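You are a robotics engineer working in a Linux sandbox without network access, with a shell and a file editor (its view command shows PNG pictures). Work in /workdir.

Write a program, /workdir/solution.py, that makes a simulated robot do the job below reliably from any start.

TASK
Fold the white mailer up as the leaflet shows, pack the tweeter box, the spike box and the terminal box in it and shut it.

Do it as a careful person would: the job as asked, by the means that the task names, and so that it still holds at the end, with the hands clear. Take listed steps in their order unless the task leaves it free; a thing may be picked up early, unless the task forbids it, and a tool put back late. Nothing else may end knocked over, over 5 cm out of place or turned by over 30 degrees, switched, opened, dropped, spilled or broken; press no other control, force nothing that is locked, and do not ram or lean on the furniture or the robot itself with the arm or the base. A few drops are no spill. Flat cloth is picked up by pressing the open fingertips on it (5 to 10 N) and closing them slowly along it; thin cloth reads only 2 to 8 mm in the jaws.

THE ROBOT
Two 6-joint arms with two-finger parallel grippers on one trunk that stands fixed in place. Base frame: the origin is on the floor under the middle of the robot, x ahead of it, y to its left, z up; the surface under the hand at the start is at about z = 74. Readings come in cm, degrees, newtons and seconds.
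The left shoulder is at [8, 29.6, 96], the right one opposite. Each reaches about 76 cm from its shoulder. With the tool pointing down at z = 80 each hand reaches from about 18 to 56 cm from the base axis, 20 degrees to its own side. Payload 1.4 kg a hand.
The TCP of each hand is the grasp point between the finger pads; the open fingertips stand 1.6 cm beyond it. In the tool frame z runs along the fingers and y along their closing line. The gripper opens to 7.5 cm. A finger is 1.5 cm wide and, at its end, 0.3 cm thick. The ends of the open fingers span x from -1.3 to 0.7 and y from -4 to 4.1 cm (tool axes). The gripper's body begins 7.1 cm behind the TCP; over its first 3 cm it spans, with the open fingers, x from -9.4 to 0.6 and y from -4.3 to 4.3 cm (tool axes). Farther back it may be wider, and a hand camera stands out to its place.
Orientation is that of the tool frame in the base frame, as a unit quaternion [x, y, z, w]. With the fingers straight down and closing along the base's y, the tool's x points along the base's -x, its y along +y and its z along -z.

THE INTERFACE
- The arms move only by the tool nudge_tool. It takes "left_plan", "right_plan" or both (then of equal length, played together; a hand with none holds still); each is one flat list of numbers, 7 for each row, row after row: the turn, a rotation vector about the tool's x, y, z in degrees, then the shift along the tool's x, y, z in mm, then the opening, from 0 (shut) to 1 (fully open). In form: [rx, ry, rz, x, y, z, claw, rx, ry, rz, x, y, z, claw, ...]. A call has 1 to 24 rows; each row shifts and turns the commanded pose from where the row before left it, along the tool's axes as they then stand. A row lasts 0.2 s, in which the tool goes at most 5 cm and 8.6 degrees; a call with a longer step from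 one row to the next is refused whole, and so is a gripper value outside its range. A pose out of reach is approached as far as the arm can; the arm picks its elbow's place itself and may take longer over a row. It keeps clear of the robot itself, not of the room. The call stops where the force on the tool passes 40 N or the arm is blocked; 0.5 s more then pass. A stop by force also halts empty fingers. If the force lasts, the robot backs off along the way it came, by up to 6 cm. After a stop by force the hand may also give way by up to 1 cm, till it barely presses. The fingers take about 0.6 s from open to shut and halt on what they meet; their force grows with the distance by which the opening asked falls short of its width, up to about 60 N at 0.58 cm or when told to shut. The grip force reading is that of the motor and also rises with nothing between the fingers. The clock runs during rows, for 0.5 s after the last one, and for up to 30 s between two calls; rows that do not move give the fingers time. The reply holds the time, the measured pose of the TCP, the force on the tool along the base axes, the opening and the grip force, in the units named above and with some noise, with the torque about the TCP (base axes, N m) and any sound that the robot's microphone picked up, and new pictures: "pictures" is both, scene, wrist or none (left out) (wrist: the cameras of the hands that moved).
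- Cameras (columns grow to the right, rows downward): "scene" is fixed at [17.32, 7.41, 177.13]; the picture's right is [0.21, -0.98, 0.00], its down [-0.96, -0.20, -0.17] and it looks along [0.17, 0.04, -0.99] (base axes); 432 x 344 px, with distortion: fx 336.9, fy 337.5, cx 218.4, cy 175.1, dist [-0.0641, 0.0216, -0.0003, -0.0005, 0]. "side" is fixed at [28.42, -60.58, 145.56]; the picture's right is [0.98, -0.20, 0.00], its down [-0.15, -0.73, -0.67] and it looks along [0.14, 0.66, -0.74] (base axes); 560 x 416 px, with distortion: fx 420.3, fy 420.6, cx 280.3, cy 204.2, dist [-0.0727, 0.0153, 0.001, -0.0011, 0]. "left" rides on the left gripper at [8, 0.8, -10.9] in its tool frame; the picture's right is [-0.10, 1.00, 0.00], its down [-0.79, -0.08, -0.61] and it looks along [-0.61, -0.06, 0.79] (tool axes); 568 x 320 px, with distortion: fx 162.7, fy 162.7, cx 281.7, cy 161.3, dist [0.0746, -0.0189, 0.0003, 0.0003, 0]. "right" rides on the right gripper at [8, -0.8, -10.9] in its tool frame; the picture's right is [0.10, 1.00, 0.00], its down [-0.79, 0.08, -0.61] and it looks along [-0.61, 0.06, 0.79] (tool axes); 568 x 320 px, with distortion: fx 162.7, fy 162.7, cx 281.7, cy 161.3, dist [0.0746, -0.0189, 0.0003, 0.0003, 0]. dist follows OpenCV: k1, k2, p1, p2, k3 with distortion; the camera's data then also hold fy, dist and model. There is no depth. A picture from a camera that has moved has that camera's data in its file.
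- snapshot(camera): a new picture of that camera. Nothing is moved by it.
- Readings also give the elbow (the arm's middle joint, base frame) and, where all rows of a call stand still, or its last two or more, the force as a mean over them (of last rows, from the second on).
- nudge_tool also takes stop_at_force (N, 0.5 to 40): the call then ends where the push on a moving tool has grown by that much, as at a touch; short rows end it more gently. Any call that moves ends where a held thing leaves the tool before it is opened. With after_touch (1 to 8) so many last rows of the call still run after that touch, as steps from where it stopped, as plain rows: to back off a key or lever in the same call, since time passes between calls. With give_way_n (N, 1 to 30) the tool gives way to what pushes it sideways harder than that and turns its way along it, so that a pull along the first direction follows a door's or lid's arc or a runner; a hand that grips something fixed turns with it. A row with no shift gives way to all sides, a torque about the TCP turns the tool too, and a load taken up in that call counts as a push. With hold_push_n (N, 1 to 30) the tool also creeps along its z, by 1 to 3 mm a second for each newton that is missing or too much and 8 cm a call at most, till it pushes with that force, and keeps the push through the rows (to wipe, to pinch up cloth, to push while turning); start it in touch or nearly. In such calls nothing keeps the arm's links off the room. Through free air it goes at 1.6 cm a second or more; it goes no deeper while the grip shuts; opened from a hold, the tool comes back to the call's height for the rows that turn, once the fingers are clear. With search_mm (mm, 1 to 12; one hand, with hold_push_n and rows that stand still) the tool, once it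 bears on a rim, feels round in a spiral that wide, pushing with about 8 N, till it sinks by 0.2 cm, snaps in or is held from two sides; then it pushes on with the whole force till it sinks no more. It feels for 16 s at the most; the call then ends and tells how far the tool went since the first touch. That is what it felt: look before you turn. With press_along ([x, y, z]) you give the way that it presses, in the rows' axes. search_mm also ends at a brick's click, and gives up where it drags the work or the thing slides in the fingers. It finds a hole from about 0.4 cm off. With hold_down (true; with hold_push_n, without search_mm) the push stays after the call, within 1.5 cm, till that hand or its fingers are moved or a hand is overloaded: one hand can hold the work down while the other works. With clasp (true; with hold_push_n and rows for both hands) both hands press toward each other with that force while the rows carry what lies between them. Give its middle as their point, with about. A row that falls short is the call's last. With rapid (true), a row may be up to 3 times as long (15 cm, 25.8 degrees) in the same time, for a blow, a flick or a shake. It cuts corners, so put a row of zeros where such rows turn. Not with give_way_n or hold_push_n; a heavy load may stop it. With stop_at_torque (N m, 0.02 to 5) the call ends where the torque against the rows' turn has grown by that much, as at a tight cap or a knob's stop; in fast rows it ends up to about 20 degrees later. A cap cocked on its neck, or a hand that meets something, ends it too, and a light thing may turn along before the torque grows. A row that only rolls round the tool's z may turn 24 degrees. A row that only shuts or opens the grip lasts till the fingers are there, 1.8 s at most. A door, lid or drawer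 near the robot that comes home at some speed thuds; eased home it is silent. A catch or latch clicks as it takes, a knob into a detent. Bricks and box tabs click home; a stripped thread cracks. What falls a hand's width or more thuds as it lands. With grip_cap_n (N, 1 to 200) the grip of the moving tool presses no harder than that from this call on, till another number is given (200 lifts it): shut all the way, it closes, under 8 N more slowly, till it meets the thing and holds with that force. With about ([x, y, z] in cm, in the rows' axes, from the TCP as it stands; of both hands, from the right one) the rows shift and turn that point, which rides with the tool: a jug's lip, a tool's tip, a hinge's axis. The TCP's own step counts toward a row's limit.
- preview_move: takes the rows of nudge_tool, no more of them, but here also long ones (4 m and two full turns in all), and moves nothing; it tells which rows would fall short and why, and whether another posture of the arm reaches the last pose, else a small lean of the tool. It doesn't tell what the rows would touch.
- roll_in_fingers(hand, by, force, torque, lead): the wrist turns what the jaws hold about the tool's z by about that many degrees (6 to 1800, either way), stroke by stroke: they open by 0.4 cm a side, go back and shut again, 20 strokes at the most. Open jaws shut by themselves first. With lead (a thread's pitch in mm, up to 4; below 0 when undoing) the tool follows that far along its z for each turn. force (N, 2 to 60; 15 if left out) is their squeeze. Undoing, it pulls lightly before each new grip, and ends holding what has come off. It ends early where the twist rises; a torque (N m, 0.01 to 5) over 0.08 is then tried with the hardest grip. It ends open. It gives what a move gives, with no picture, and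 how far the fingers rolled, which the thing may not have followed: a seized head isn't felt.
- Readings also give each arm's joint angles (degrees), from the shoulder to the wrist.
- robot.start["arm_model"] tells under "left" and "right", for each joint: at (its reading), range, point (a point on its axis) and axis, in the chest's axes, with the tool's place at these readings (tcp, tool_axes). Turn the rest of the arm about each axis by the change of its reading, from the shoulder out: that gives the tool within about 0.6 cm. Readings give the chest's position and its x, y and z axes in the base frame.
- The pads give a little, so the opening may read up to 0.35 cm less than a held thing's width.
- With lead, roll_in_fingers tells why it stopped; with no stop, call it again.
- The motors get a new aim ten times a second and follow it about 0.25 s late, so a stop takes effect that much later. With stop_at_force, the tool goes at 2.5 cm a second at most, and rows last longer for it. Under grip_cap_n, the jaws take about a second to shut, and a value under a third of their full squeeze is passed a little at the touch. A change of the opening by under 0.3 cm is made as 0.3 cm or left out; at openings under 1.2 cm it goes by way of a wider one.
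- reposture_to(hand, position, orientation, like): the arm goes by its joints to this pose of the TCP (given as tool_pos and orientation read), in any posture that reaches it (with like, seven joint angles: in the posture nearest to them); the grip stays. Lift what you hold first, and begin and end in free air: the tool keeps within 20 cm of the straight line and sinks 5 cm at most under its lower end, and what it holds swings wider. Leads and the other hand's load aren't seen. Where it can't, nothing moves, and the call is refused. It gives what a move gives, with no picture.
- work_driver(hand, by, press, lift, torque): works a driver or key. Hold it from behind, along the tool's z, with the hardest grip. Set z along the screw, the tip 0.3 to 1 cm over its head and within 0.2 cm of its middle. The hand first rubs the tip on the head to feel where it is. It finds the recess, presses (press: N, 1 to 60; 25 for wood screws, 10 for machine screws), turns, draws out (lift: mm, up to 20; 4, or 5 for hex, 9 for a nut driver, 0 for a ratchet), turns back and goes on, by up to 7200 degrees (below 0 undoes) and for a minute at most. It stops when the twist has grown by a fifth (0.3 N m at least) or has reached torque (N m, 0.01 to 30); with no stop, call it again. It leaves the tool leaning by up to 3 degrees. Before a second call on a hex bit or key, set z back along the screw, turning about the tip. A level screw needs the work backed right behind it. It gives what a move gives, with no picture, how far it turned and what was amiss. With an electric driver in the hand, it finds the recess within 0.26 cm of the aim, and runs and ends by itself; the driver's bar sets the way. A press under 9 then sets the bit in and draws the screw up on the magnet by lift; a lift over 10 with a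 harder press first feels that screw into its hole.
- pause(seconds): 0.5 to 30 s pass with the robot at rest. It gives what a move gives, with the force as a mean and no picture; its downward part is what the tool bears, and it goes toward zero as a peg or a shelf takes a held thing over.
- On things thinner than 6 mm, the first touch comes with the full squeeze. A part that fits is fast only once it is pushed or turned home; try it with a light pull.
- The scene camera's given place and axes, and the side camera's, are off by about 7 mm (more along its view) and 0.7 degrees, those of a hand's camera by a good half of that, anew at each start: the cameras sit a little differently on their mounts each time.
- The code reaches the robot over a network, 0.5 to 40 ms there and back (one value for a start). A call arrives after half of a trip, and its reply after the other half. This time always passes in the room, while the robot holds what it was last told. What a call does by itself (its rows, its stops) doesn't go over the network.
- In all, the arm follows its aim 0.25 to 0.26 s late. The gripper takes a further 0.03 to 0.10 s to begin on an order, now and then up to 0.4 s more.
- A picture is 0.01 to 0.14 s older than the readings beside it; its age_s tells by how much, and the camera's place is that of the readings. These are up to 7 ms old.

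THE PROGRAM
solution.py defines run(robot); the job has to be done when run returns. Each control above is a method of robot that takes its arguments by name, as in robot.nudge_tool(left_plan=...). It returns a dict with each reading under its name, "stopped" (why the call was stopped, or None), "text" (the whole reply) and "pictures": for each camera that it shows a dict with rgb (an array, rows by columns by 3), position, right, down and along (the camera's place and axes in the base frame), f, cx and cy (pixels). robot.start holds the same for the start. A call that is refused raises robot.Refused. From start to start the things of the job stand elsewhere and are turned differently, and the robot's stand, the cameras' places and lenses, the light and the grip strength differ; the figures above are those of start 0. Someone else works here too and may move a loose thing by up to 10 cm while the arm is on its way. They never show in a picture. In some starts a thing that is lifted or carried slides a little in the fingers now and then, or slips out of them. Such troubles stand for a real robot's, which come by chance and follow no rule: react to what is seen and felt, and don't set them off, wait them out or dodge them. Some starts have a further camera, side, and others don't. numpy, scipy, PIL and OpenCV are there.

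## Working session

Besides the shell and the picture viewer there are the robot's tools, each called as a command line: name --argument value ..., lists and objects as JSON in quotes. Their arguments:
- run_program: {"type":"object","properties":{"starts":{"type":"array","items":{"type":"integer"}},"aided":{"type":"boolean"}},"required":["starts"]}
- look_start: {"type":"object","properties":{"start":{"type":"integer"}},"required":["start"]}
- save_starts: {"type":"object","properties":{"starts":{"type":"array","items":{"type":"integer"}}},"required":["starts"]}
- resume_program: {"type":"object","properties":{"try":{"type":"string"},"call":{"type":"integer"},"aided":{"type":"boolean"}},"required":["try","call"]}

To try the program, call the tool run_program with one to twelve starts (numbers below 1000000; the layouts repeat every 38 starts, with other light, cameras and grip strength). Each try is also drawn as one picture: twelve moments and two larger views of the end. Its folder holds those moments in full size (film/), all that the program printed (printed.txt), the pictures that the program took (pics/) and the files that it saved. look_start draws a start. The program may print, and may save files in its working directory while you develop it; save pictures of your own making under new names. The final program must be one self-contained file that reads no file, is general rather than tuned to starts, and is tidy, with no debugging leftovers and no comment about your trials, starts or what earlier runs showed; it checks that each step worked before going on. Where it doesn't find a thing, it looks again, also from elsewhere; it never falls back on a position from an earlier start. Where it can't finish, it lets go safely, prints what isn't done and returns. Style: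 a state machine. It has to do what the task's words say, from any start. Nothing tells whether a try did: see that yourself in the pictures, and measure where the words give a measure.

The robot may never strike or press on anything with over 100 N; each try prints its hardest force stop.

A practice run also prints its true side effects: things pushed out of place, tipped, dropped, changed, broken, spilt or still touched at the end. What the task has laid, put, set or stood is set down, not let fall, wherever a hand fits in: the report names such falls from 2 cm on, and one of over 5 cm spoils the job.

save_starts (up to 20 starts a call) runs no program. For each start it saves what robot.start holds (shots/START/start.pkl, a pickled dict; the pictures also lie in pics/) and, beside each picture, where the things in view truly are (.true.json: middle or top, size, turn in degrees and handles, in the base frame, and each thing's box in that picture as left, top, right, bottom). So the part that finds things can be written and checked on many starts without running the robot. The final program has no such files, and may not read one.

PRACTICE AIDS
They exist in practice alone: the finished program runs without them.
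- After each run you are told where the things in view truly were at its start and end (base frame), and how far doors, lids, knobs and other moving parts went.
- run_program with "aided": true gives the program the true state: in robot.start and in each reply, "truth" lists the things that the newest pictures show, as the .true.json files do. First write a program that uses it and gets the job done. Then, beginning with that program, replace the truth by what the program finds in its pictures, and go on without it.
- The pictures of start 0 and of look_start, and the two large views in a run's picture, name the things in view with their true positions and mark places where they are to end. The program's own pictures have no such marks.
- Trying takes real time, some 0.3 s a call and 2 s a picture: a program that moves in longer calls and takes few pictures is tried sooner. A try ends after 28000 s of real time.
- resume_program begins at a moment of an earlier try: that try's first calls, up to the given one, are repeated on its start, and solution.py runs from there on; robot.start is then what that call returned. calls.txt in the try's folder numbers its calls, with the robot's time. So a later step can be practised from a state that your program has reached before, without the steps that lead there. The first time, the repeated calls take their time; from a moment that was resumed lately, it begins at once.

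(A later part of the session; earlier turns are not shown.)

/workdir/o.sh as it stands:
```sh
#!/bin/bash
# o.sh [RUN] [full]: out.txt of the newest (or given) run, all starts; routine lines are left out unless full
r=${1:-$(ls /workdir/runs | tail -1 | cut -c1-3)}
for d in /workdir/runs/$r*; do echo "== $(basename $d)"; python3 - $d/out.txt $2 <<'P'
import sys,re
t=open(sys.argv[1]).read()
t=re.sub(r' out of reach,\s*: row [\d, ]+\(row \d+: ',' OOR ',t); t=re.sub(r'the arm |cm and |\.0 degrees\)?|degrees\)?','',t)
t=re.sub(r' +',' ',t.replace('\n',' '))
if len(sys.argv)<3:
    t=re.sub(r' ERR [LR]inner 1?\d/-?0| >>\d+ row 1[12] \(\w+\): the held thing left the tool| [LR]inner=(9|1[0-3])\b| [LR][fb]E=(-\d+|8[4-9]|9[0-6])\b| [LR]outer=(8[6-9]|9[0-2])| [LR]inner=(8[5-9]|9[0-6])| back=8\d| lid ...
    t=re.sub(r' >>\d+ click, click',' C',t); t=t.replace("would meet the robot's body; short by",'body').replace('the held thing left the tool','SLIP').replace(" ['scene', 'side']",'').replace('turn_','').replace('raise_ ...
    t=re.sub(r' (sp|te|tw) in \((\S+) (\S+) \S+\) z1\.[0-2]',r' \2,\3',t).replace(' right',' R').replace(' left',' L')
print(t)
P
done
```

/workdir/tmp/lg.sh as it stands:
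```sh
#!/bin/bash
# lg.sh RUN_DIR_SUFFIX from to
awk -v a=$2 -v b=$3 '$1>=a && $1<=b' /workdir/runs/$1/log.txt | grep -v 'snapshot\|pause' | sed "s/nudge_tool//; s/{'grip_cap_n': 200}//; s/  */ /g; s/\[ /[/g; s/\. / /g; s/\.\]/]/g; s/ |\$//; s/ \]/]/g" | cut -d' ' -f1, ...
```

```bash
cd /workdir && ./o.sh 103_start17 full | cut -c620-1100; ls runs/103_start17/look_4* | tr '\n' ' '; tmp/lg.sh 103_start2 403 416; echo; tmp/lg.sh 103_start8 178 184; echo; tmp/lg.sh 098_start27 146 151; cat src/track.py
```

```text
ner=10 ERR Rinner 10/0 >>404 row 11 (right): the held thing left the tool >>414 click, click RfE=84 RbE=88 Router=22 Rinner=92 ERR Router 22/90 #430 roll_side right Router=88 #457 press_side right #479 press_side right #506 roll_side left front=90 Linner=12 RfE=90 ERR Linner 12/-0 >>522 row 11 (left): the held thing left the tool >>528 click, click Louter=88 Linner=88 #544 pack spike LfE=90 LbE=90 sp in (-5.4 0.4 91) z1.1 #573 pack terminal te in (5.6 0.2 -88) z1.1 #598 pack t
runs/103_start17/look_400.pkl runs/103_start17/look_425.pkl runs/103_start17/look_457.pkl runs/103_start17/look_479.pkl 403 l [-10 0.7 2.5] z [-1 37] aim [-10.1 0.6 2.3] F [2 -0 2] g 0.8 | 
404 l [-9.8 2.1 1.8] z [1 37] aim [-10.5 2.1 0.7] F [-1 -6 10] g 1.4 | 
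405 l [-9.9 2.1 1.7] z [0 36] aim [-10.5 2.1 0.7] F [-1 -5 10] g 1.0 | 
406 l [-9.6 2.2 1.9] z [1 37] aim [-10.5 2.1 0.7] F [0 1 1] g 1.6 | 
407 l [-9.9 2.2 1.9] z [1 37] aim [-10.5 2.1 0.7] F [1 1 1] g 0.8 | 
408 l [-10 2.1 1.6] z [0 36] aim [-11.4 0.6 -1] F [1 -6 15] g 0.8 | 
409 l [-10 2 1.5] z [0 36] aim [-12.4 -1 -2.3] F [-1 -6 21] g 0.8 | 
410 l [-9.9 1.9 1.4] z [0 36] aim [-13.4 -2.6 -3.6] F [-0 -6 28] g 0.8 | 
411 l [-10.1 1.7 1] z [-0 36] aim [-14.5 -4.2 -4.7] F [-1 -6 29] g 0.8 | 
412 l [-10.2 1.4 0.7] z [-0 35] aim [-15.5 -5.9 -5.7] F [-1 -5 32] g 0.8 | 
413 l [-10.2 2.9 10.2] z [-0 38] aim [-10 3 10.4] F [1 0 -1] g 4.5 | 
414 l [-29.1 -4.4 19.8] z [-0 11] aim [-29 -4.6 19.4] F [-0 -1 -0] g 0.0 | 
415 reposture_to {'hand': 'left', 'position': [36.20370787149123, 29.141428958435938, 95.0606497893682], 'like': [1.7, 4.1, 0.0, 105.0, 57.3, 90.1, -0.3], 'orientation': [0.01954667465913327, 0.9940675837328056, -0.0035163481710454377, 0.10693550288342839]} 
416 r [5.3 -0.9 8.4] z [-19 -1] aim [5 -0.8 8.9] F [-1 1 -1] g 0.0 | 

178 l [44.9 27.8 77.6] z [-6 0] aim [44.7 27.7 77.6] F [-0 1 1] g 0.0 | r [33.8 -8 77.5] z [-4 -3] aim [33.7 -7.9 77.6] F [-0 -1 1] g 0.0 | 
179 l [44.2 27.6 74.1] z [-7 -0] aim [38.3 24.1 72.8] F [-0 0 0] g 0.0 | r [33.4 -8.1 74.2] z [-5 -4] aim [32.6 -0.8 73.1] F [1 0 -0] g 0.0 | 
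180 l [42.6 25.7 74] z [-4 0] aim [38.3 24.1 72.8] F [6 4 4] g 0.0 | r [32.5 -4.3 74] z [-4 -3] aim [32.6 -0.8 73.1] F [0 -6 7] g 0.0 | 
181 l [27 21.3 74.1] z [-5 4] aim [28.7 17.7 73.3] F [-2 7 3] g 0.0 | r [43.3 -5.3 73.9] z [-4 -2] aim [47.2 -1 72.4] F [-2 -4 9] g 0.0 | 
182 l [23.3 12.3 74] z [-1 8] aim [24.8 6.9 73.5] F [-0 6 7] g 0.0 | r [52.9 3.1 74] z [19 15] aim [49.5 2.9 71.3] F [2 -2 4] g 0.0 | 
183 l [22.8 10.6 74] z [-2 8] aim [24.6 5.1 73.5] F [-2 6 7] g 0.0 | r [52.8 2.7 74.1] z [19 15] aim [49.6 1.9 71.3] F [4 1 3] g 0.0 | 
184 l [22.3 11.3 80.5] z [-1 8] aim [21.9 11.1 81] F [-0 1 -1] g 0.0 | r [53.9 2.6 80.8] z [19 15] aim [53.8 2.7 81.1] F [0 1 -0] g 0.0 | 

146 l [40.7 23.9 77.7] z [-5 1] aim [40.8 23.9 77.6] F [-0 0 2] g 0.0 | r [35.4 -13.2 77.6] z [-5 -3] aim [35.6 -13.2 77.6] F [-1 -0 2] g 0.0 | 
147 l [39.1 21.7 74] z [-3 1] aim [35.7 19.7 72.9] F [5 4 5] g 0.0 | r [33.5 -9.1 74] z [-5 -1] aim [33.3 -7.1 73] F [-1 -5 4] g 0.0 | 
148 l [30.2 19.6 74] z [-5 3] aim [30.6 17.1 73.2] F [2 2 4] g 0.0 | r [43 -9 73.9] z [-8 -5] aim [48.1 -3.9 72.5] F [-5 -6 9] g 0.0 | 
149 l [24.2 15 74.2] z [-7 10] aim [26.9 4.3 73.5] F [1 -0 1] g 0.0 | r [46.6 -7.7 74.3] z [3 -5] aim [51.8 3 70.9] F [-0 -1 2] g 0.0 | 
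150 l [25.8 3.1 73.9] z [-0 1] aim [26.6 1.2 73.5] F [-2 6 4] g 0.0 | r [55.7 4.9 74.2] z [25 18] aim [51.5 4.2 70.4] F [-0 -4 6] g 0.0 | 
151 l [25.9 3.1 74] z [1 -1] aim [25.8 2.6 73.5] F [0 -0 2] g 0.0 | r [55.7 4.9 74.3] z [26 19] aim [50.9 3.3 70.4] F [3 0 6] g 0.0 | 


BEARINGS = 12


def line_samples(step=0.7):
    """Points along the cut edges and creases, the way out of the panel at each, the panel's number, and which are creases."""
    found = []
    for number, (name, outline) in enumerate(OUTLINES.items()):
        for a, b in zip(outline, np.roll(outline, -1, 0)):
            n, out = round(np.linalg.norm(b - a) / step), np.cross(unit(b - a), Z)
            for p in np.linspace(a, b, 2 * n + 1)[1::2]:
                beyond = [other for other in PANELS if depth_inside(OUTLINES[other], p + 0.04 * out) > 0]
                if not beyond or beyond[0] == PANELS[name][0]:
                    found.append((p, out, number, bool(beyond)))
    return [np.array(column) for column in zip(*found)]


def panel_map():
    """The number of the panel at each square millimetre of the flat blank."""
    points = grid(np.arange(-30, 30, 0.1), np.arange(-20, 40, 0.1), 0) + 0.05
    numbers = np.full(points.shape[:2], -1, np.int8)
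    for number, outline in enumerate(OUTLINES.values()):
        numbers[depth_inside(outline, points) > -0.03] = number
    return numbers


def carriers(name):
    """The folds that move a panel."""
    return [name.replace("top", "inner")] + carriers(PANELS[name][0]) if name else []


LINES, LINE_OUTS, LINE_OWNERS, CREASED = line_samples()
PANEL_MAP = panel_map()
LID_FRONT = (LINE_OWNERS == list(PANELS).index("tuck")) & CREASED
CARRIED_BY = {fold: np.array([fold in carriers(name) for name in PANELS]) for fold in FOLDS}


def edge_filter(angle, across):
    y, x = np.mgrid[-6:7, -6:7]
    u, v = x * math.cos(angle) + y * math.sin(angle), y * math.cos(angle) - x * math.sin(angle)
    kernel = v * np.exp(-0.5 * (u / 2.5) ** 2 - 0.5 * (v / across) ** 2)
    return (2 * kernel / np.abs(kernel).sum()).astype(np.float32)


class EdgeMap:
    """For each pixel of a view, freed of its lens's distortion, and each bearing: the evidence for an edge there."""

    def __init__(self, view):
        self.view, self.pose = view, view.pose
        pixels = grid(np.arange(view.size[1]), np.arange(view.size[0]), 0)[..., 1::-1]
        rays = np.dstack([(pixels - view.centre) / view.focal, np.ones(pixels.shape[:2])]) @ view.pose[:3, :3].T
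        eye = view.pose[:3, 3]
        points = eye + rays * ((eye[2] - TABLE) / np.maximum(-rays[..., 2:], 0.3))
        seen = cv2.resize(cv2.erode(view.sees(points[2::4, 2::4]).astype(np.uint8), None, borderValue=0), view.size, interpolation=0)
        r, g, b = np.moveaxis(np.log(view.sample(view.project(points)) + 12), -1, 0)
        light, red = (r + g + b) / 3, r - b
        steps = np.array([np.hypot(cv2.filter2D(light, -1, edge_filter(a, 0.8)), 2 * cv2.filter2D(red, -1, edge_filter(a, 1.1)))
                          for a in np.arange(BEARINGS) * math.pi / BEARINGS])
        clutter = cv2.GaussianBlur(steps.min(0), None, 4)
        maps = []
        for step in steps:
            peak = np.maximum(0, step - 0.8 * cv2.GaussianBlur(step, None, 3))
            maps.append(peak / (peak + 0.02 + 2 * clutter))
        self.sharp = np.array([(cv2.GaussianBlur(m, None, 0.8) - 0.2) * seen for m in maps])
        self.soft = np.array([(cv2.GaussianBlur(cv2.dilate(m, None), None, 1.5) - 0.3) * seen for m in maps])

    def pixels(self, points):
        p = (points - self.pose[:3, 3]) @ self.pose[:3, :3]
        return p[..., :2] / np.maximum(p[..., 2:], 1.0) * self.view.focal + self.view.centre

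    def lines(self, frames, chosen):
        """For sets of panel frames: where the chosen line samples are in space, their bearing and their weight here."""
        F = frames[:, LINE_OWNERS[chosen]]
        R, normal = F[..., :3, :3], F[..., :3, 2]
        points, out = np.einsum("npij,pj->npi", R, LINES[chosen]) + F[..., :3, 3], np.einsum("npij,pj->npi", R, LINE_OUTS[chosen])
        eye = self.pose[:3, 3]
        local = (points[:, None] - frames[:, :, None, :3, 3]) @ frames[..., :3, :3]
        e = (eye - frames[:, :, None, :3, 3]) @ frames[..., :3, :3]
        back = (CARD / 2 - local[..., 2]) / (e[..., 2] - local[..., 2] + 1e-6)
        cells = np.clip((local[..., :2] + back[..., None] * (e - local)[..., :2] + (30, 20)) * 10, 0, 599).astype(int)
        before = back * np.linalg.norm(eye - points, axis=-1)[:, None]
        hidden = ((before > 0.2) & (back < 1) & (PANEL_MAP[cells[..., 0], cells[..., 1]] == np.arange(len(PANELS))[:, None])).any(1)
        averted = (((eye - points) * out).sum(-1) < 0) | CREASED[chosen]
        points = points + normal * (np.sign(((eye - points) * normal).sum(-1)) * averted * CARD / 2)[..., None]
        run = self.pixels(points + 0.7 * np.cross(out, normal)) - self.pixels(points)
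        bearing = np.round(np.arctan2(run[..., 1], run[..., 0]) * BEARINGS / math.pi).astype(int) % BEARINGS
        return points, bearing, ~hidden * np.minimum(np.linalg.norm(run, axis=-1), 3) * np.where(CREASED[chosen], 0.5, 1)

    def support(self, points, bearing, weight, sharp):
        x, y = np.moveaxis(np.clip(self.pixels(points) + 0.5, 0, self.view.size - 1).astype(int), -1, 0)
        return ((self.sharp if sharp else self.soft)[bearing, y, x] * weight).sum(-1)


class Tracker:
    """Finds the mailer's state (x, y, turn and the fold angles) for which its edges best match the views."""
    SWINGS = {"front": (0, 115, 7), "back": (0, 115, 20), "lid": (-45, 93, 16), "tuck": (-15, 120, 6), "ear": (-75, 150, 5),
              "outer": (0, 93, 12), "inner": (0, 98, 14), "wing": (-45, 150, 6)}
    NEXT = {"back": "lid", "lid": "tuck", "left outer": "left inner", "right outer": "right inner"}

    def __init__(self, views):
        self.maps = [EdgeMap(view) for view in views]
        self.guess = None

    @staticmethod
    def frames(states):
        poses = np.array([level(*state[:3]) for state in states])
        return np.stack([poses @ F for F in panel_frames(dict(zip(FOLDS, states.T[3:]))).values()], 1)

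    def doubt(self, states):
        off = ((states - self.guess) / ([2, 2, 5] + [12] * len(FOLDS))) ** 2
        return 15 * (off / (1 + off)).sum(-1)

    def scores(self, states, sharp, moving=None):
        frames, chosen = self.frames(states), CARRIED_BY[moving][LINE_OWNERS] if moving else slice(None)
        sunk = np.maximum(0, TABLE - 0.2 - carried(frames, LINE_OWNERS[chosen], LINES[chosen])[..., 2]).sum(1)
        return sum(m.support(*m.lines(frames, chosen), sharp) for m in self.maps) - self.doubt(states) - 5 * sunk

    def best(self, states, sharp, moving=None):
        return states[self.scores(np.array(states), sharp, moving).argmax()]

    def shift(self, state, maps, reach, step, turns, sharp):
        """The best state with the same folds, within a reach (cm) and among the given turns."""
        steps = np.arange(-round(reach / step), round(reach / step) + 1) * step
        shifts, found = grid(steps, steps, 0).reshape(-1, 3), []
        for angle in turns:
            turned = state + angle * np.eye(len(state))[2]
            states = turned + np.pad(shifts, [(0, 0), (0, len(FOLDS))])
            scores = -self.doubt(states)
            for m in maps:
                points, bearing, weight = m.lines(self.frames(turned[None]), slice(None))
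                used = np.flatnonzero(weight[0])[::2 - sharp]
                scores += m.support(points[:, used] + shifts[:, None], bearing[:, used], weight[:, used], sharp) * (2 - sharp)
            found.append((scores.max(), states[scores.argmax()]))
        return max(found, key=lambda item: item[0])[1]

    @staticmethod
    def turned(state, name, angles, steady=None):
        """States with a fold at each of the angles; a steady fold beyond it turns the other way."""
        states = np.tile(state, (len(angles), 1))
        states[:, 3 + FOLDS.index(name)] = angles
        if steady:
            states[:, 3 + FOLDS.index(steady)] -= angles - state[3 + FOLDS.index(name)]
        return states

    @staticmethod
    def is_free(state, name):
        """Whether a fold can swing, or is shut in by others."""
        folds, side = dict(zip(FOLDS, state[3:])), name.split()[0]
        if name in WALLS.values():
            return max(folds["left outer"], folds["right outer"]) < 80
        if name.endswith(("wing", "tuck")):
            return folds["lid"] < 75
        return not name.endswith("ear") or folds[f"{side} outer"] < 80

    def scan(self, state, name):
        """Tries a fold through its whole range."""
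        low, high, radius = self.SWINGS[name.split()[-1]]
        states = self.turned(state, name, np.arange(low, high, 25 / radius))
        scores = self.scores(states, False, name)
        peaks = [k for k in np.argsort(-scores) if scores[k] == scores[max(0, k - 2):k + 3].max()]
        return self.best([state, *states[peaks[:3]]], False)

    def polish(self, state, name, sharp):
        low, high, radius = self.SWINGS[name.split()[-1]]
        angles = np.clip(state[3 + FOLDS.index(name)] + np.arange(-3, 4) * (6 if sharp else 14) / radius, low, high)
        states = [self.turned(state, name, angles, steady) for steady in {None, self.NEXT.get(name)}]
        return self.best(np.vstack(states), sharp, name)

    def seated(self, state):
        """A lid that is nearly shut stands as high as the hands' cameras still see an edge where its front would be."""
        states = self.turned(state, "lid", np.arange(70, 93), "tuck")
        lines = [(m, *m.lines(self.frames(states), LID_FRONT)) for m in self.maps if m.view.camera in HANDS]
        evidence = np.mean([m.support(points, bearing, 1 / LID_FRONT.sum(), True) for m, points, bearing, _ in lines], 0)
        return states[np.argmax(evidence >= 0.55 * evidence.max())] if evidence.max() > 0.1 else state

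    def search(self, pose, folds, loose, wide):
        """From a guess, seeks the mailer's place and tries the loose folds in turn."""
        state = self.guess = np.array([*pose[:2, 3], yaw_of(pose), *(folds[name] for name in FOLDS)], float)
        far = self.shift(state, self.maps[:1], 20 if wide else 12, 0.7, np.arange(-180, 180, 2.5) if wide else np.arange(-30, 31, 2.5), False)
        state = self.best([self.shift(start, self.maps, 1, 0.25, range(-3, 4), False) for start in (state, far)], False)
        for name in loose:
            if self.is_free(state, name):
                state = self.polish(self.scan(state, name), name, False)
        return self.scores(state[None], False)[0], state, self.guess

    def track(self, pose, folds, expected, loose, wide):
        """After a step that was expected to change some folds: the pose, the folds, and how well their edges are seen."""
        guesses, order = [{**folds, **expected}] + [folds] * bool(expected), [*expected, *(name for name in FOLDS if name in loose)]
        _, state, self.guess = max((self.search(pose, guess, order, wide) for guess in guesses), key=lambda found: found[0])
        for step in (0.1, 0.05):
            state = self.shift(state, self.maps, 3 * step, step, np.arange(-2, 3) * 4 * step, True)
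            for name in FOLDS:
                if name in order and self.is_free(state, name):
                    state = self.polish(state, name, True)
        if state[3 + FOLDS.index("lid")] > 72:
            state = self.seated(state)
        lines = [m.lines(self.frames(state[None]), slice(None)) for m in self.maps]
        quality = sum(m.support(*line, False)[0] for m, line in zip(self.maps, lines)) / sum(line[2].sum() for line in lines)
        return level(*state[:3]), dict(zip(FOLDS, state[3:])), quality
```

```bash
cd /workdir; ls; wc -l src/*.py; cat mk.sh dev.sh; cat src/fold.py
```

```text
__pycache__
dev.sh
exp
mk.sh
mock.py
mock2.py
mont.py
mx.sh
o.sh
off.py
pics
pr.sh
runs
shots
solution.py
src
start0
tl.py
tmp
    82 src/calib.py
    71 src/eyes.py
   277 src/fold.py
    69 src/goods.py
   341 src/job.py
   176 src/kin.py
   134 src/lid.py
    62 src/mailer.py
   142 src/outline.py
   209 src/pack.py
    99 src/plan.py
   242 src/rig.py
    54 src/table.py
   200 src/track.py
   107 src/view.py
  2265 total
#!/bin/bash
cd /workdir; cat "$@" > solution.py; python3 -m py_compile solution.py
#!/bin/bash
# dev.sh ['python settings']
cd /workdir; (cd src; cat kin.py calib.py mailer.py view.py outline.py $(ls track.py 2>/dev/null) rig.py eyes.py table.py goods.py fold.py lid.py plan.py pack.py job.py; cat ../exp/harness.py; echo "$1") > solution.py; python3 -m py_compile solution.py; python3 -m pyflakes solution.py 2>/dev/null | head


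HAND_AT = {side_sign: hand for hand, side_sign in SIDES.items()}
PALM = (0.3, 0.0, -7.1)
REST = frame(aimed(leaning(X, 10), -X), [35, 29, 95])


def cos_sin(degrees):
    return math.cos(math.radians(degrees)), math.sin(math.radians(degrees))


def rest(rig, *hands, by_way_of=()):
    """Takes hands, shut, to where they are clear of the mailer and their cameras see it."""
    rig.travel({hand: [*by_way_of, inverse(rig.work) @ mirrored(REST, hand)] for hand in hands}, 0)


def lift_off(rig, hand, height):
    here = rig.pose(hand)
    rig.move({hand: [here, shifted(here, z=height)]}, step=2)


def let_go(rig, hand):
    """Stops pushing, opens, draws the fingers back and lifts them."""
    here = rig.pose(hand)
    back = shifted(here, *-7 * here[:3, 2])
    up = shifted(back, z=np.clip(REST[2, 3] - back[2, 3], 0, 10))
    rig.move({hand: [here, *[rig.arms[hand].opening + 2.5] * 4, back, up]}, step=2, grip_cap_n=200)


def hold(rig, hand, T, force):
    """Sets shut fingers down at a pose and leaves them pushing there with a force."""
    rig.move({hand: shifted(T, z=0.8)}, step=1.5)
    rig.settle(hand, shifted(T, z=0.8), 1, 0.3)
    lag = rig.lag(hand)
    rig.move({hand: [shifted(T, *lag - 0.4 * Z), shifted(rig.pushing(hand, T, force), *lag)]}, step=0.6)


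def hold_base(rig, hand, x, y, R, force, by_way_of=(), z=CARD):
    T = standing([x, y, z], R)
    rig.travel({hand: [*by_way_of, shifted(T, z=4)]}, 0)
    hold(rig, hand, T, force)


class Crease:
    """A fold line through a point, and the flap that turns up about it."""

    def __init__(self, x, y, out, length):
        self.point, self.out, self.length = np.array([x, y, CARD / 2]), out, length

    def along(self, angle):
        return np.dot(cos_sin(angle), [self.out, Z])

    def ahead(self, angle):
        return self.along(angle + 90)

    def at(self, angle, radius, off):
        return self.point + self.along(angle) * radius + self.ahead(angle) * off


def pry(rig, hand, crease, camera_side, press, lift, top, give, tilt=7.0, opening=JAWS):
    """Lifts a flat flap by pressing one fingertip against its cut edge; gives the height at which the table was felt."""
    def turned(angle):
        return aimed(leaning(-crease.out, tilt - give * angle), camera_side)

    corner = (0, np.sign(turned(0)[:, 1] @ crease.out) * opening / 2)

    def at_edge(angle, beyond=0.0):
        return tip_at(crease.at(angle, crease.length + beyond, -0.1), turned(angle), corner)

    before = at_edge(0, 1.2)
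    rig.travel({hand: [shifted(before, z=8), shifted(before, z=4)]}, opening)
    rig.move({hand: shifted(before, z=1)}, step=1.5)
    rig.settle(hand, shifted(before, z=1), 1, 0.2)
    lag = np.minimum(rig.lag(hand), [9, 9, 0])
    touching = shifted(rig.pushing(hand, at_edge(0, -0.5), -crease.out * 3 - 4 * Z, corner), z=-0.3)
    pressed = rig.pushing(hand, at_edge(0, -0.5), -crease.out * max(press, 7) - 2 * Z, corner)
    rig.move({hand: [shifted(T, *lag) for T in (shifted(before, z=-0.7), touching, pressed)]}, step=0.5)
    off = np.clip(apply(rig.pose(hand), [*corner, TIP]) - crease.at(0, crease.length, -0.1), -0.8, 0.8)
    forces = {a: -crease.along(a) * press + crease.ahead(a) * (min(1.2, a - 2) + lift * min(1, a / 16)) for a in range(0, top + 1, 5)}
    rig.move({hand: [shifted(rig.pushing(hand, at_edge(a), force, corner), *off) for a, force in forces.items()]}, step=0.7)
    here = rig.pose(hand)
    rig.move({hand: [here, shifted(here, *crease.along(top) * 2.2)]}, step=1.2)
    return off[2]


def pry_front(rig):
    """With the blank lying across and its lid to the left, raises the front wall enough for a finger."""
    hold_base(rig, "left", -3, 3.8, aimed(leaning(0.2 * X - Y, 38), -X), -27 * Z - 5 * Y)
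    felt = pry(rig, "right", Crease(-3, -5.9, -Y, 7.25), -X, 13, 3.2, 40, 0.6)
    lift_off(rig, "left", 4)
    rest(rig, *HANDS)
    return felt


def hold_for_back(rig):
    hold_base(rig, "right", -3, -2.8, aimed(leaning(Y, 38), -X), -25 * Z + 4 * Y)


def pry_back(rig):
    """Raises back wall, lid and tuck together by the tuck's edge."""
    hold_for_back(rig)
    felt = pry(rig, "left", Crease(-3, 12.6, Y, 18.7), -X, 10, 1.1, 40, 0.7)
    lift_off(rig, "right", 4)
    rest(rig, *HANDS)
    return felt


def fold_back(rig, felt, raised):
    """Gets a finger under the lid, raises it, then breaks the back wall's crease far over so that it stays upright."""
    hand, crease = "left", Crease(-3, 5.9, Y, 7.3)

    def at(y, z, lean):
        return tip_at([-3, y, z + felt], aimed(leaning(-Y, lean), -X))

    def behind(angle, radius=5.5):
        return at(*crease.at(angle, radius, -0.3)[1:], np.interp(angle, [0, 30, 60, 90, 160], [50, 64, 66, 55, 30]))

    hold_for_back(rig)
    if not raised:
        rig.travel({hand: [shifted(behind(2.5, 27), z=9), shifted(behind(2.5, 27.5), z=3)]}, 0)
        rig.move({hand: [behind(2.5, 27), behind(3, 23.5)]}, step=1.5)
        rig.move({hand: [behind(a, 22.5) for a in range(10, 111, 10)] + [behind(a, 21) for a in range(95, 49, -15)]}, step=3.5)
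    else:
        rig.travel({hand: at(28, 9, 55)}, 0)
    rig.move({hand: [at(22, 8, 64), at(17, 4, 66)]}, step=3.5)
    rig.move({hand: [at(10.8, 2.7, 66), behind(45, 5.2), behind(58, 5.2)]}, step=1.5)
    rig.move({hand: [rig.pushing(hand, behind(a), crease.ahead(a) * np.interp(a, [60, 80, 130, 150, 160], [1.5, 3.5, 5, 18, 24]))
                     for a in range(70, 161, 10)]}, step=1.2)
    rig.call("pause", seconds=4)
    rig.move({hand: [behind(a) for a in range(150, 69, -20)] + [shifted(behind(70), y=7)]}, step=2)
    lift_off(rig, "right", 4)
    rest(rig, hand, by_way_of=[at(26, 9, 50)])
    rest(rig, "right")


ROUND_THE_LID = [standing([-14, 16, 23], aimed(leaning(X - Y, 35), -X)), standing([-14, 3, 23], aimed(leaning(X, 20), -X)),
                 standing([-5, 0.5, 14], aimed(leaning(X, 10), -X))]


def fold_front(rig, felt):
    """Breaks the front wall's crease far over, just past the fingers that hold the base."""
    hand, crease = "right", Crease(4, -5.9, -Y, 7.25)

    def behind(angle, radius=5.3):
        return tip_at(crease.at(angle, radius, -0.3) + felt * Z, aimed(leaning(Y, np.interp(angle, [0, 90, 160], [52, 58, 50])), -X))

    hold_base(rig, "left", -5, 2.8, aimed(leaning(X, 10), -X), -25 * Z - 3 * Y, ROUND_THE_LID)
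    rig.travel({hand: [shifted(behind(8, 9), y=-3, z=5), behind(8, 9)]}, 0)
    rig.settle(hand, behind(8, 9), 1)
    rig.move({hand: [behind(9, 5.6)] + [rig.pushing(hand, behind(a), crease.ahead(a) * np.interp(a, [130, 150, 155], [3.5, 16, 18]))
                                        for a in range(15, 156, 10)]}, step=1.2)
    rig.call("pause", seconds=3)
    rig.move({hand: [behind(a) for a in range(150, 69, -20)] + [shifted(behind(70), y=-5)]}, step=2)
    here = rig.pose("left")
    rig.move({"left": [here, shifted(here, y=-1.5, z=3), shifted(here, y=-2, z=10)]}, step=2.5)
    rest(rig, "left", by_way_of=ROUND_THE_LID[::-1])
    rest(rig, hand, by_way_of=[standing([2, -22, 12], aimed(leaning(Y, 30), -X))])


def slide_by_front_wall(rig, front, goal):
    """Takes the mailer by its standing front wall and slides it over the table to a pose."""
    hand, start = "left", rig.work
    grip = tip_at(Crease(-5, -5.9, -Y, 7.25).at(front, 4.9, 0), aimed(leaning(X, 15), -X))
    way = ROUND_THE_LID[:2] if yaw_of(start) > -45 else []
    rig.travel({hand: [*way, shifted(grip, y=2, z=8), shifted(grip, z=4)]}, 4.5)
    rig.move({hand: grip}, step=1.5)
    rig.settle(hand, grip, 1, 0.2)
    rig.move({hand: 0}, grip_cap_n=200)
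    held = rig.aim(hand)
    rig.move({hand: [inverse(start) @ blend(start, goal, (1 - cos_sin(a)[0]) / 2) @ held for a in range(9, 181, 9)]}, step=2.5, swing=8)
    rig.work = goal
    rig.move({hand: 4.5})
    lift_off(rig, hand, 7)
    rest(rig, hand, by_way_of=[shifted(rig.aim(hand), x=-12, y=-1, z=4)])


def over_the_tray(s):
    """A way for the hand opposite to side s to above the base."""
    return [standing([-s * 13, -3, 16], aimed(leaning(s * X, 10), -s * X - Y)),
            standing([-s * 5.5, 0, 11], aimed(leaning(s * X, 20), -s * X))]


def hold_for_side(rig, s, aside=5.5):
    way = over_the_tray(s)
    hold_base(rig, HAND_AT[-s], -s * aside, -0.5, way[-1][:3, :3], -24 * Z + 3 * s * X, way)


def leave_the_tray(rig, s):
    lift_off(rig, HAND_AT[-s], 9)
    rest(rig, HAND_AT[-s], by_way_of=over_the_tray(s)[::-1])


def within_roll(rig, hand, T, limit=114):
    """The pose rolled about the fingers' end by as much as the last joint asks."""
    def roll(pose):
        return rig.arms[hand].kin.solve(rig.as_read(hand, pose))[0][5]

    more = roll(T) - np.clip(roll(T), -limit, limit)
    return min((T @ hinge([0, 0, TIP], Z, k * more) for k in (1, -1)), key=lambda pose: abs(roll(pose))) if more else T


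def fold_ear(rig, s, e):
    """Sweeps the ear on side s of the front (e = -1) or back wall (e = 1) inward and pinches it against that wall."""
    hand, pivot = HAND_AT[s], np.array([s * 9.99, e * 5.9, 2.5])

    def key(angle, outer=None, push=2.0):
        along, ahead = (np.dot(cos_sin(a), [s * X, -e * Y]) for a in (angle, angle + 90))
        point = pivot + along * np.interp(angle, [30, 75, 110, 150], [4.0, 3.6, 3.2, 3.0]) - 0.2 * ahead
        opening = max(0, (np.interp(angle, [110, 150], [7.6, 6.15]) if outer is None else outer) - e * point[1])
        R = aimed(leaning(-s * X, np.interp(angle, [60, 120], [42, 45])), Z)
        T = within_roll(rig, hand, tip_at(point + e * Y * opening / 2, R, (0.3, 0)))
        return rig.pushing(hand, T, ahead * push * np.interp(angle, [120, 150], [1, 0])), opening

    before = shifted(key(-50, push=0)[0], y=e * 2.5)
    rig.travel({hand: shifted(before, x=s * 5.5, z=2.5)}, 0)
    rig.move({hand: before}, step=2)
    rig.move({hand: [key(a) for a in (*range(-50, 101, 15), 112, 124, 136, 148, 160, 160)]}, step=1.2, grip_cap_n=200)
    rig.call("pause", seconds=2)
    rig.move({hand: [key(a, 6.0, 0) for a in (145, 130, 115, 100, 85, 85)]}, step=1.2)
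    T, opening = key(80, 7.2, 0)
    rig.move({hand: [(T, opening), shifted(T, x=s * 7, z=2)]}, step=2)


def pry_side(rig, s):
    return pry(rig, HAND_AT[s], Crease(s * 17.3, -2.5, s * X, 7.9), -Y, 8, 1.9, 55, 0.1, tilt=15, opening=4)


def roll_side(rig, s, felt, sprung):
    """Lifts a side wall with one finger, bends its inner part over the ears and pinches the two parts together.

    A wall that has sprung back is bent already, and has to be pushed upright before its inner part comes down."""
    hand, more = HAND_AT[s], 3.0 * sprung

    def key(out, z, lean, opening, push_out=0.0, push_up=0.0):
        tilt = np.interp(lean, [0, 40], [38, 8])
        R = turn(X, tilt) @ aimed(leaning(-s * X, lean), -Y)
        inner = (0, -np.sign(R[0, 1]) * s * opening / 2)
        T = tip_at([s * out, np.interp(tilt, [8, 38], [-2.5, 1.4]), z + felt], R, inner)
        return rig.pushing(hand, T, np.array([s * push_out, 0, push_up]), inner), opening

    rig.travel({hand: [key(29, 8, 35, 0)[0], key(27.5, 4, 40, 0)[0]]}, 0)
    rig.move({hand: [key(26.8, 0.9, 43, 0), key(25, 0.8, 46, 0), key(23, 1.0, 50, 0, -1.5), key(21, 3, 56, 0, -1, 0.5),
                     key(19.2, 5.9, 60, 0, -1, 0.5), key(16.6, 8.6, 60, 0, -1, 0.5)]}, step=1.5)
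    rig.move({hand: [key(16, 9, 60, 7, -1, 0.5), key(13.1, 10.2, 59, 7, -1), key(11, 10.6, 55, 7, -1), key(9.3, 10.5, 50, 7, -1),
                     key(7.8, 10.1, 45, 6.6, -1 - more, -1), key(6.8, 9.2, 40, 6, -1.5 - more, -1.5)]}, step=1)
    rig.move({hand: [key(6.4, 7.4, 27, 5.4, -1 - more, -2), key(7, 5.4, 14, 4.1, -0.5 - more / 2, -2), key(7.9, 4, 5, 2.9, 0, -2),
                     key(8.4, 3, 0, 2.3, 0, -2)]}, step=0.8)
    rig.move({hand: [0] * 4}, grip_cap_n=200)


def lock_side(rig, s, felt):
    """With the doubled wall between the fingers, presses its top down with the palm until the tabs click."""
    hand, R, clicks = HAND_AT[s], turn(X, 38) @ aimed(-Z, -Y), rig.clicks
    x = s * np.clip(s * rig.tip(hand)[0], 9.5, 10.5)

    def palm(z, force=0.0):
        return rig.pushing(hand, frame(R, [x, -2.6, z + felt] - R @ PALM), -Z * force, PALM)

    rig.move({hand: [1.6] * 2 + [palm(9.3), palm(8.2, 3)]}, step=1.2)
    for opening in (1.01, 0.97, 0.93, 0.88):
        rig.move({hand: [opening] * 4})
        if rig.arms[hand].opening < 1.035:
            break
        rig.move({hand: [1.6] * 3})
    for force in range(8, 36, 5):
        rig.move({hand: palm(8.0, force)}, step=0.8)
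        if rig.clicks > clicks or rig.force(hand)[2] > 31:
            break
    rig.move({hand: [1.5] * 5 + [palm(9.5), 4.5, shifted(palm(9.5), z=7.5)]}, step=2)
    rest(rig, hand, by_way_of=[shifted(rig.aim(hand), x=s * 10, y=-2, z=2)])


def straddle_side(rig, s):
    """Comes down over a doubled wall that stands and takes it between the fingers."""
    hand, T = HAND_AT[s], tip_at([s * 10, 1.4, 3], turn(X, 38) @ aimed(-Z, -Y))
    rig.travel({hand: [shifted(T, x=s * 10, y=-2, z=9), shifted(T, z=7)]}, 4.5)
    rig.move({hand: [T, 0, 0, 0]}, step=1.5, grip_cap_n=200)
```

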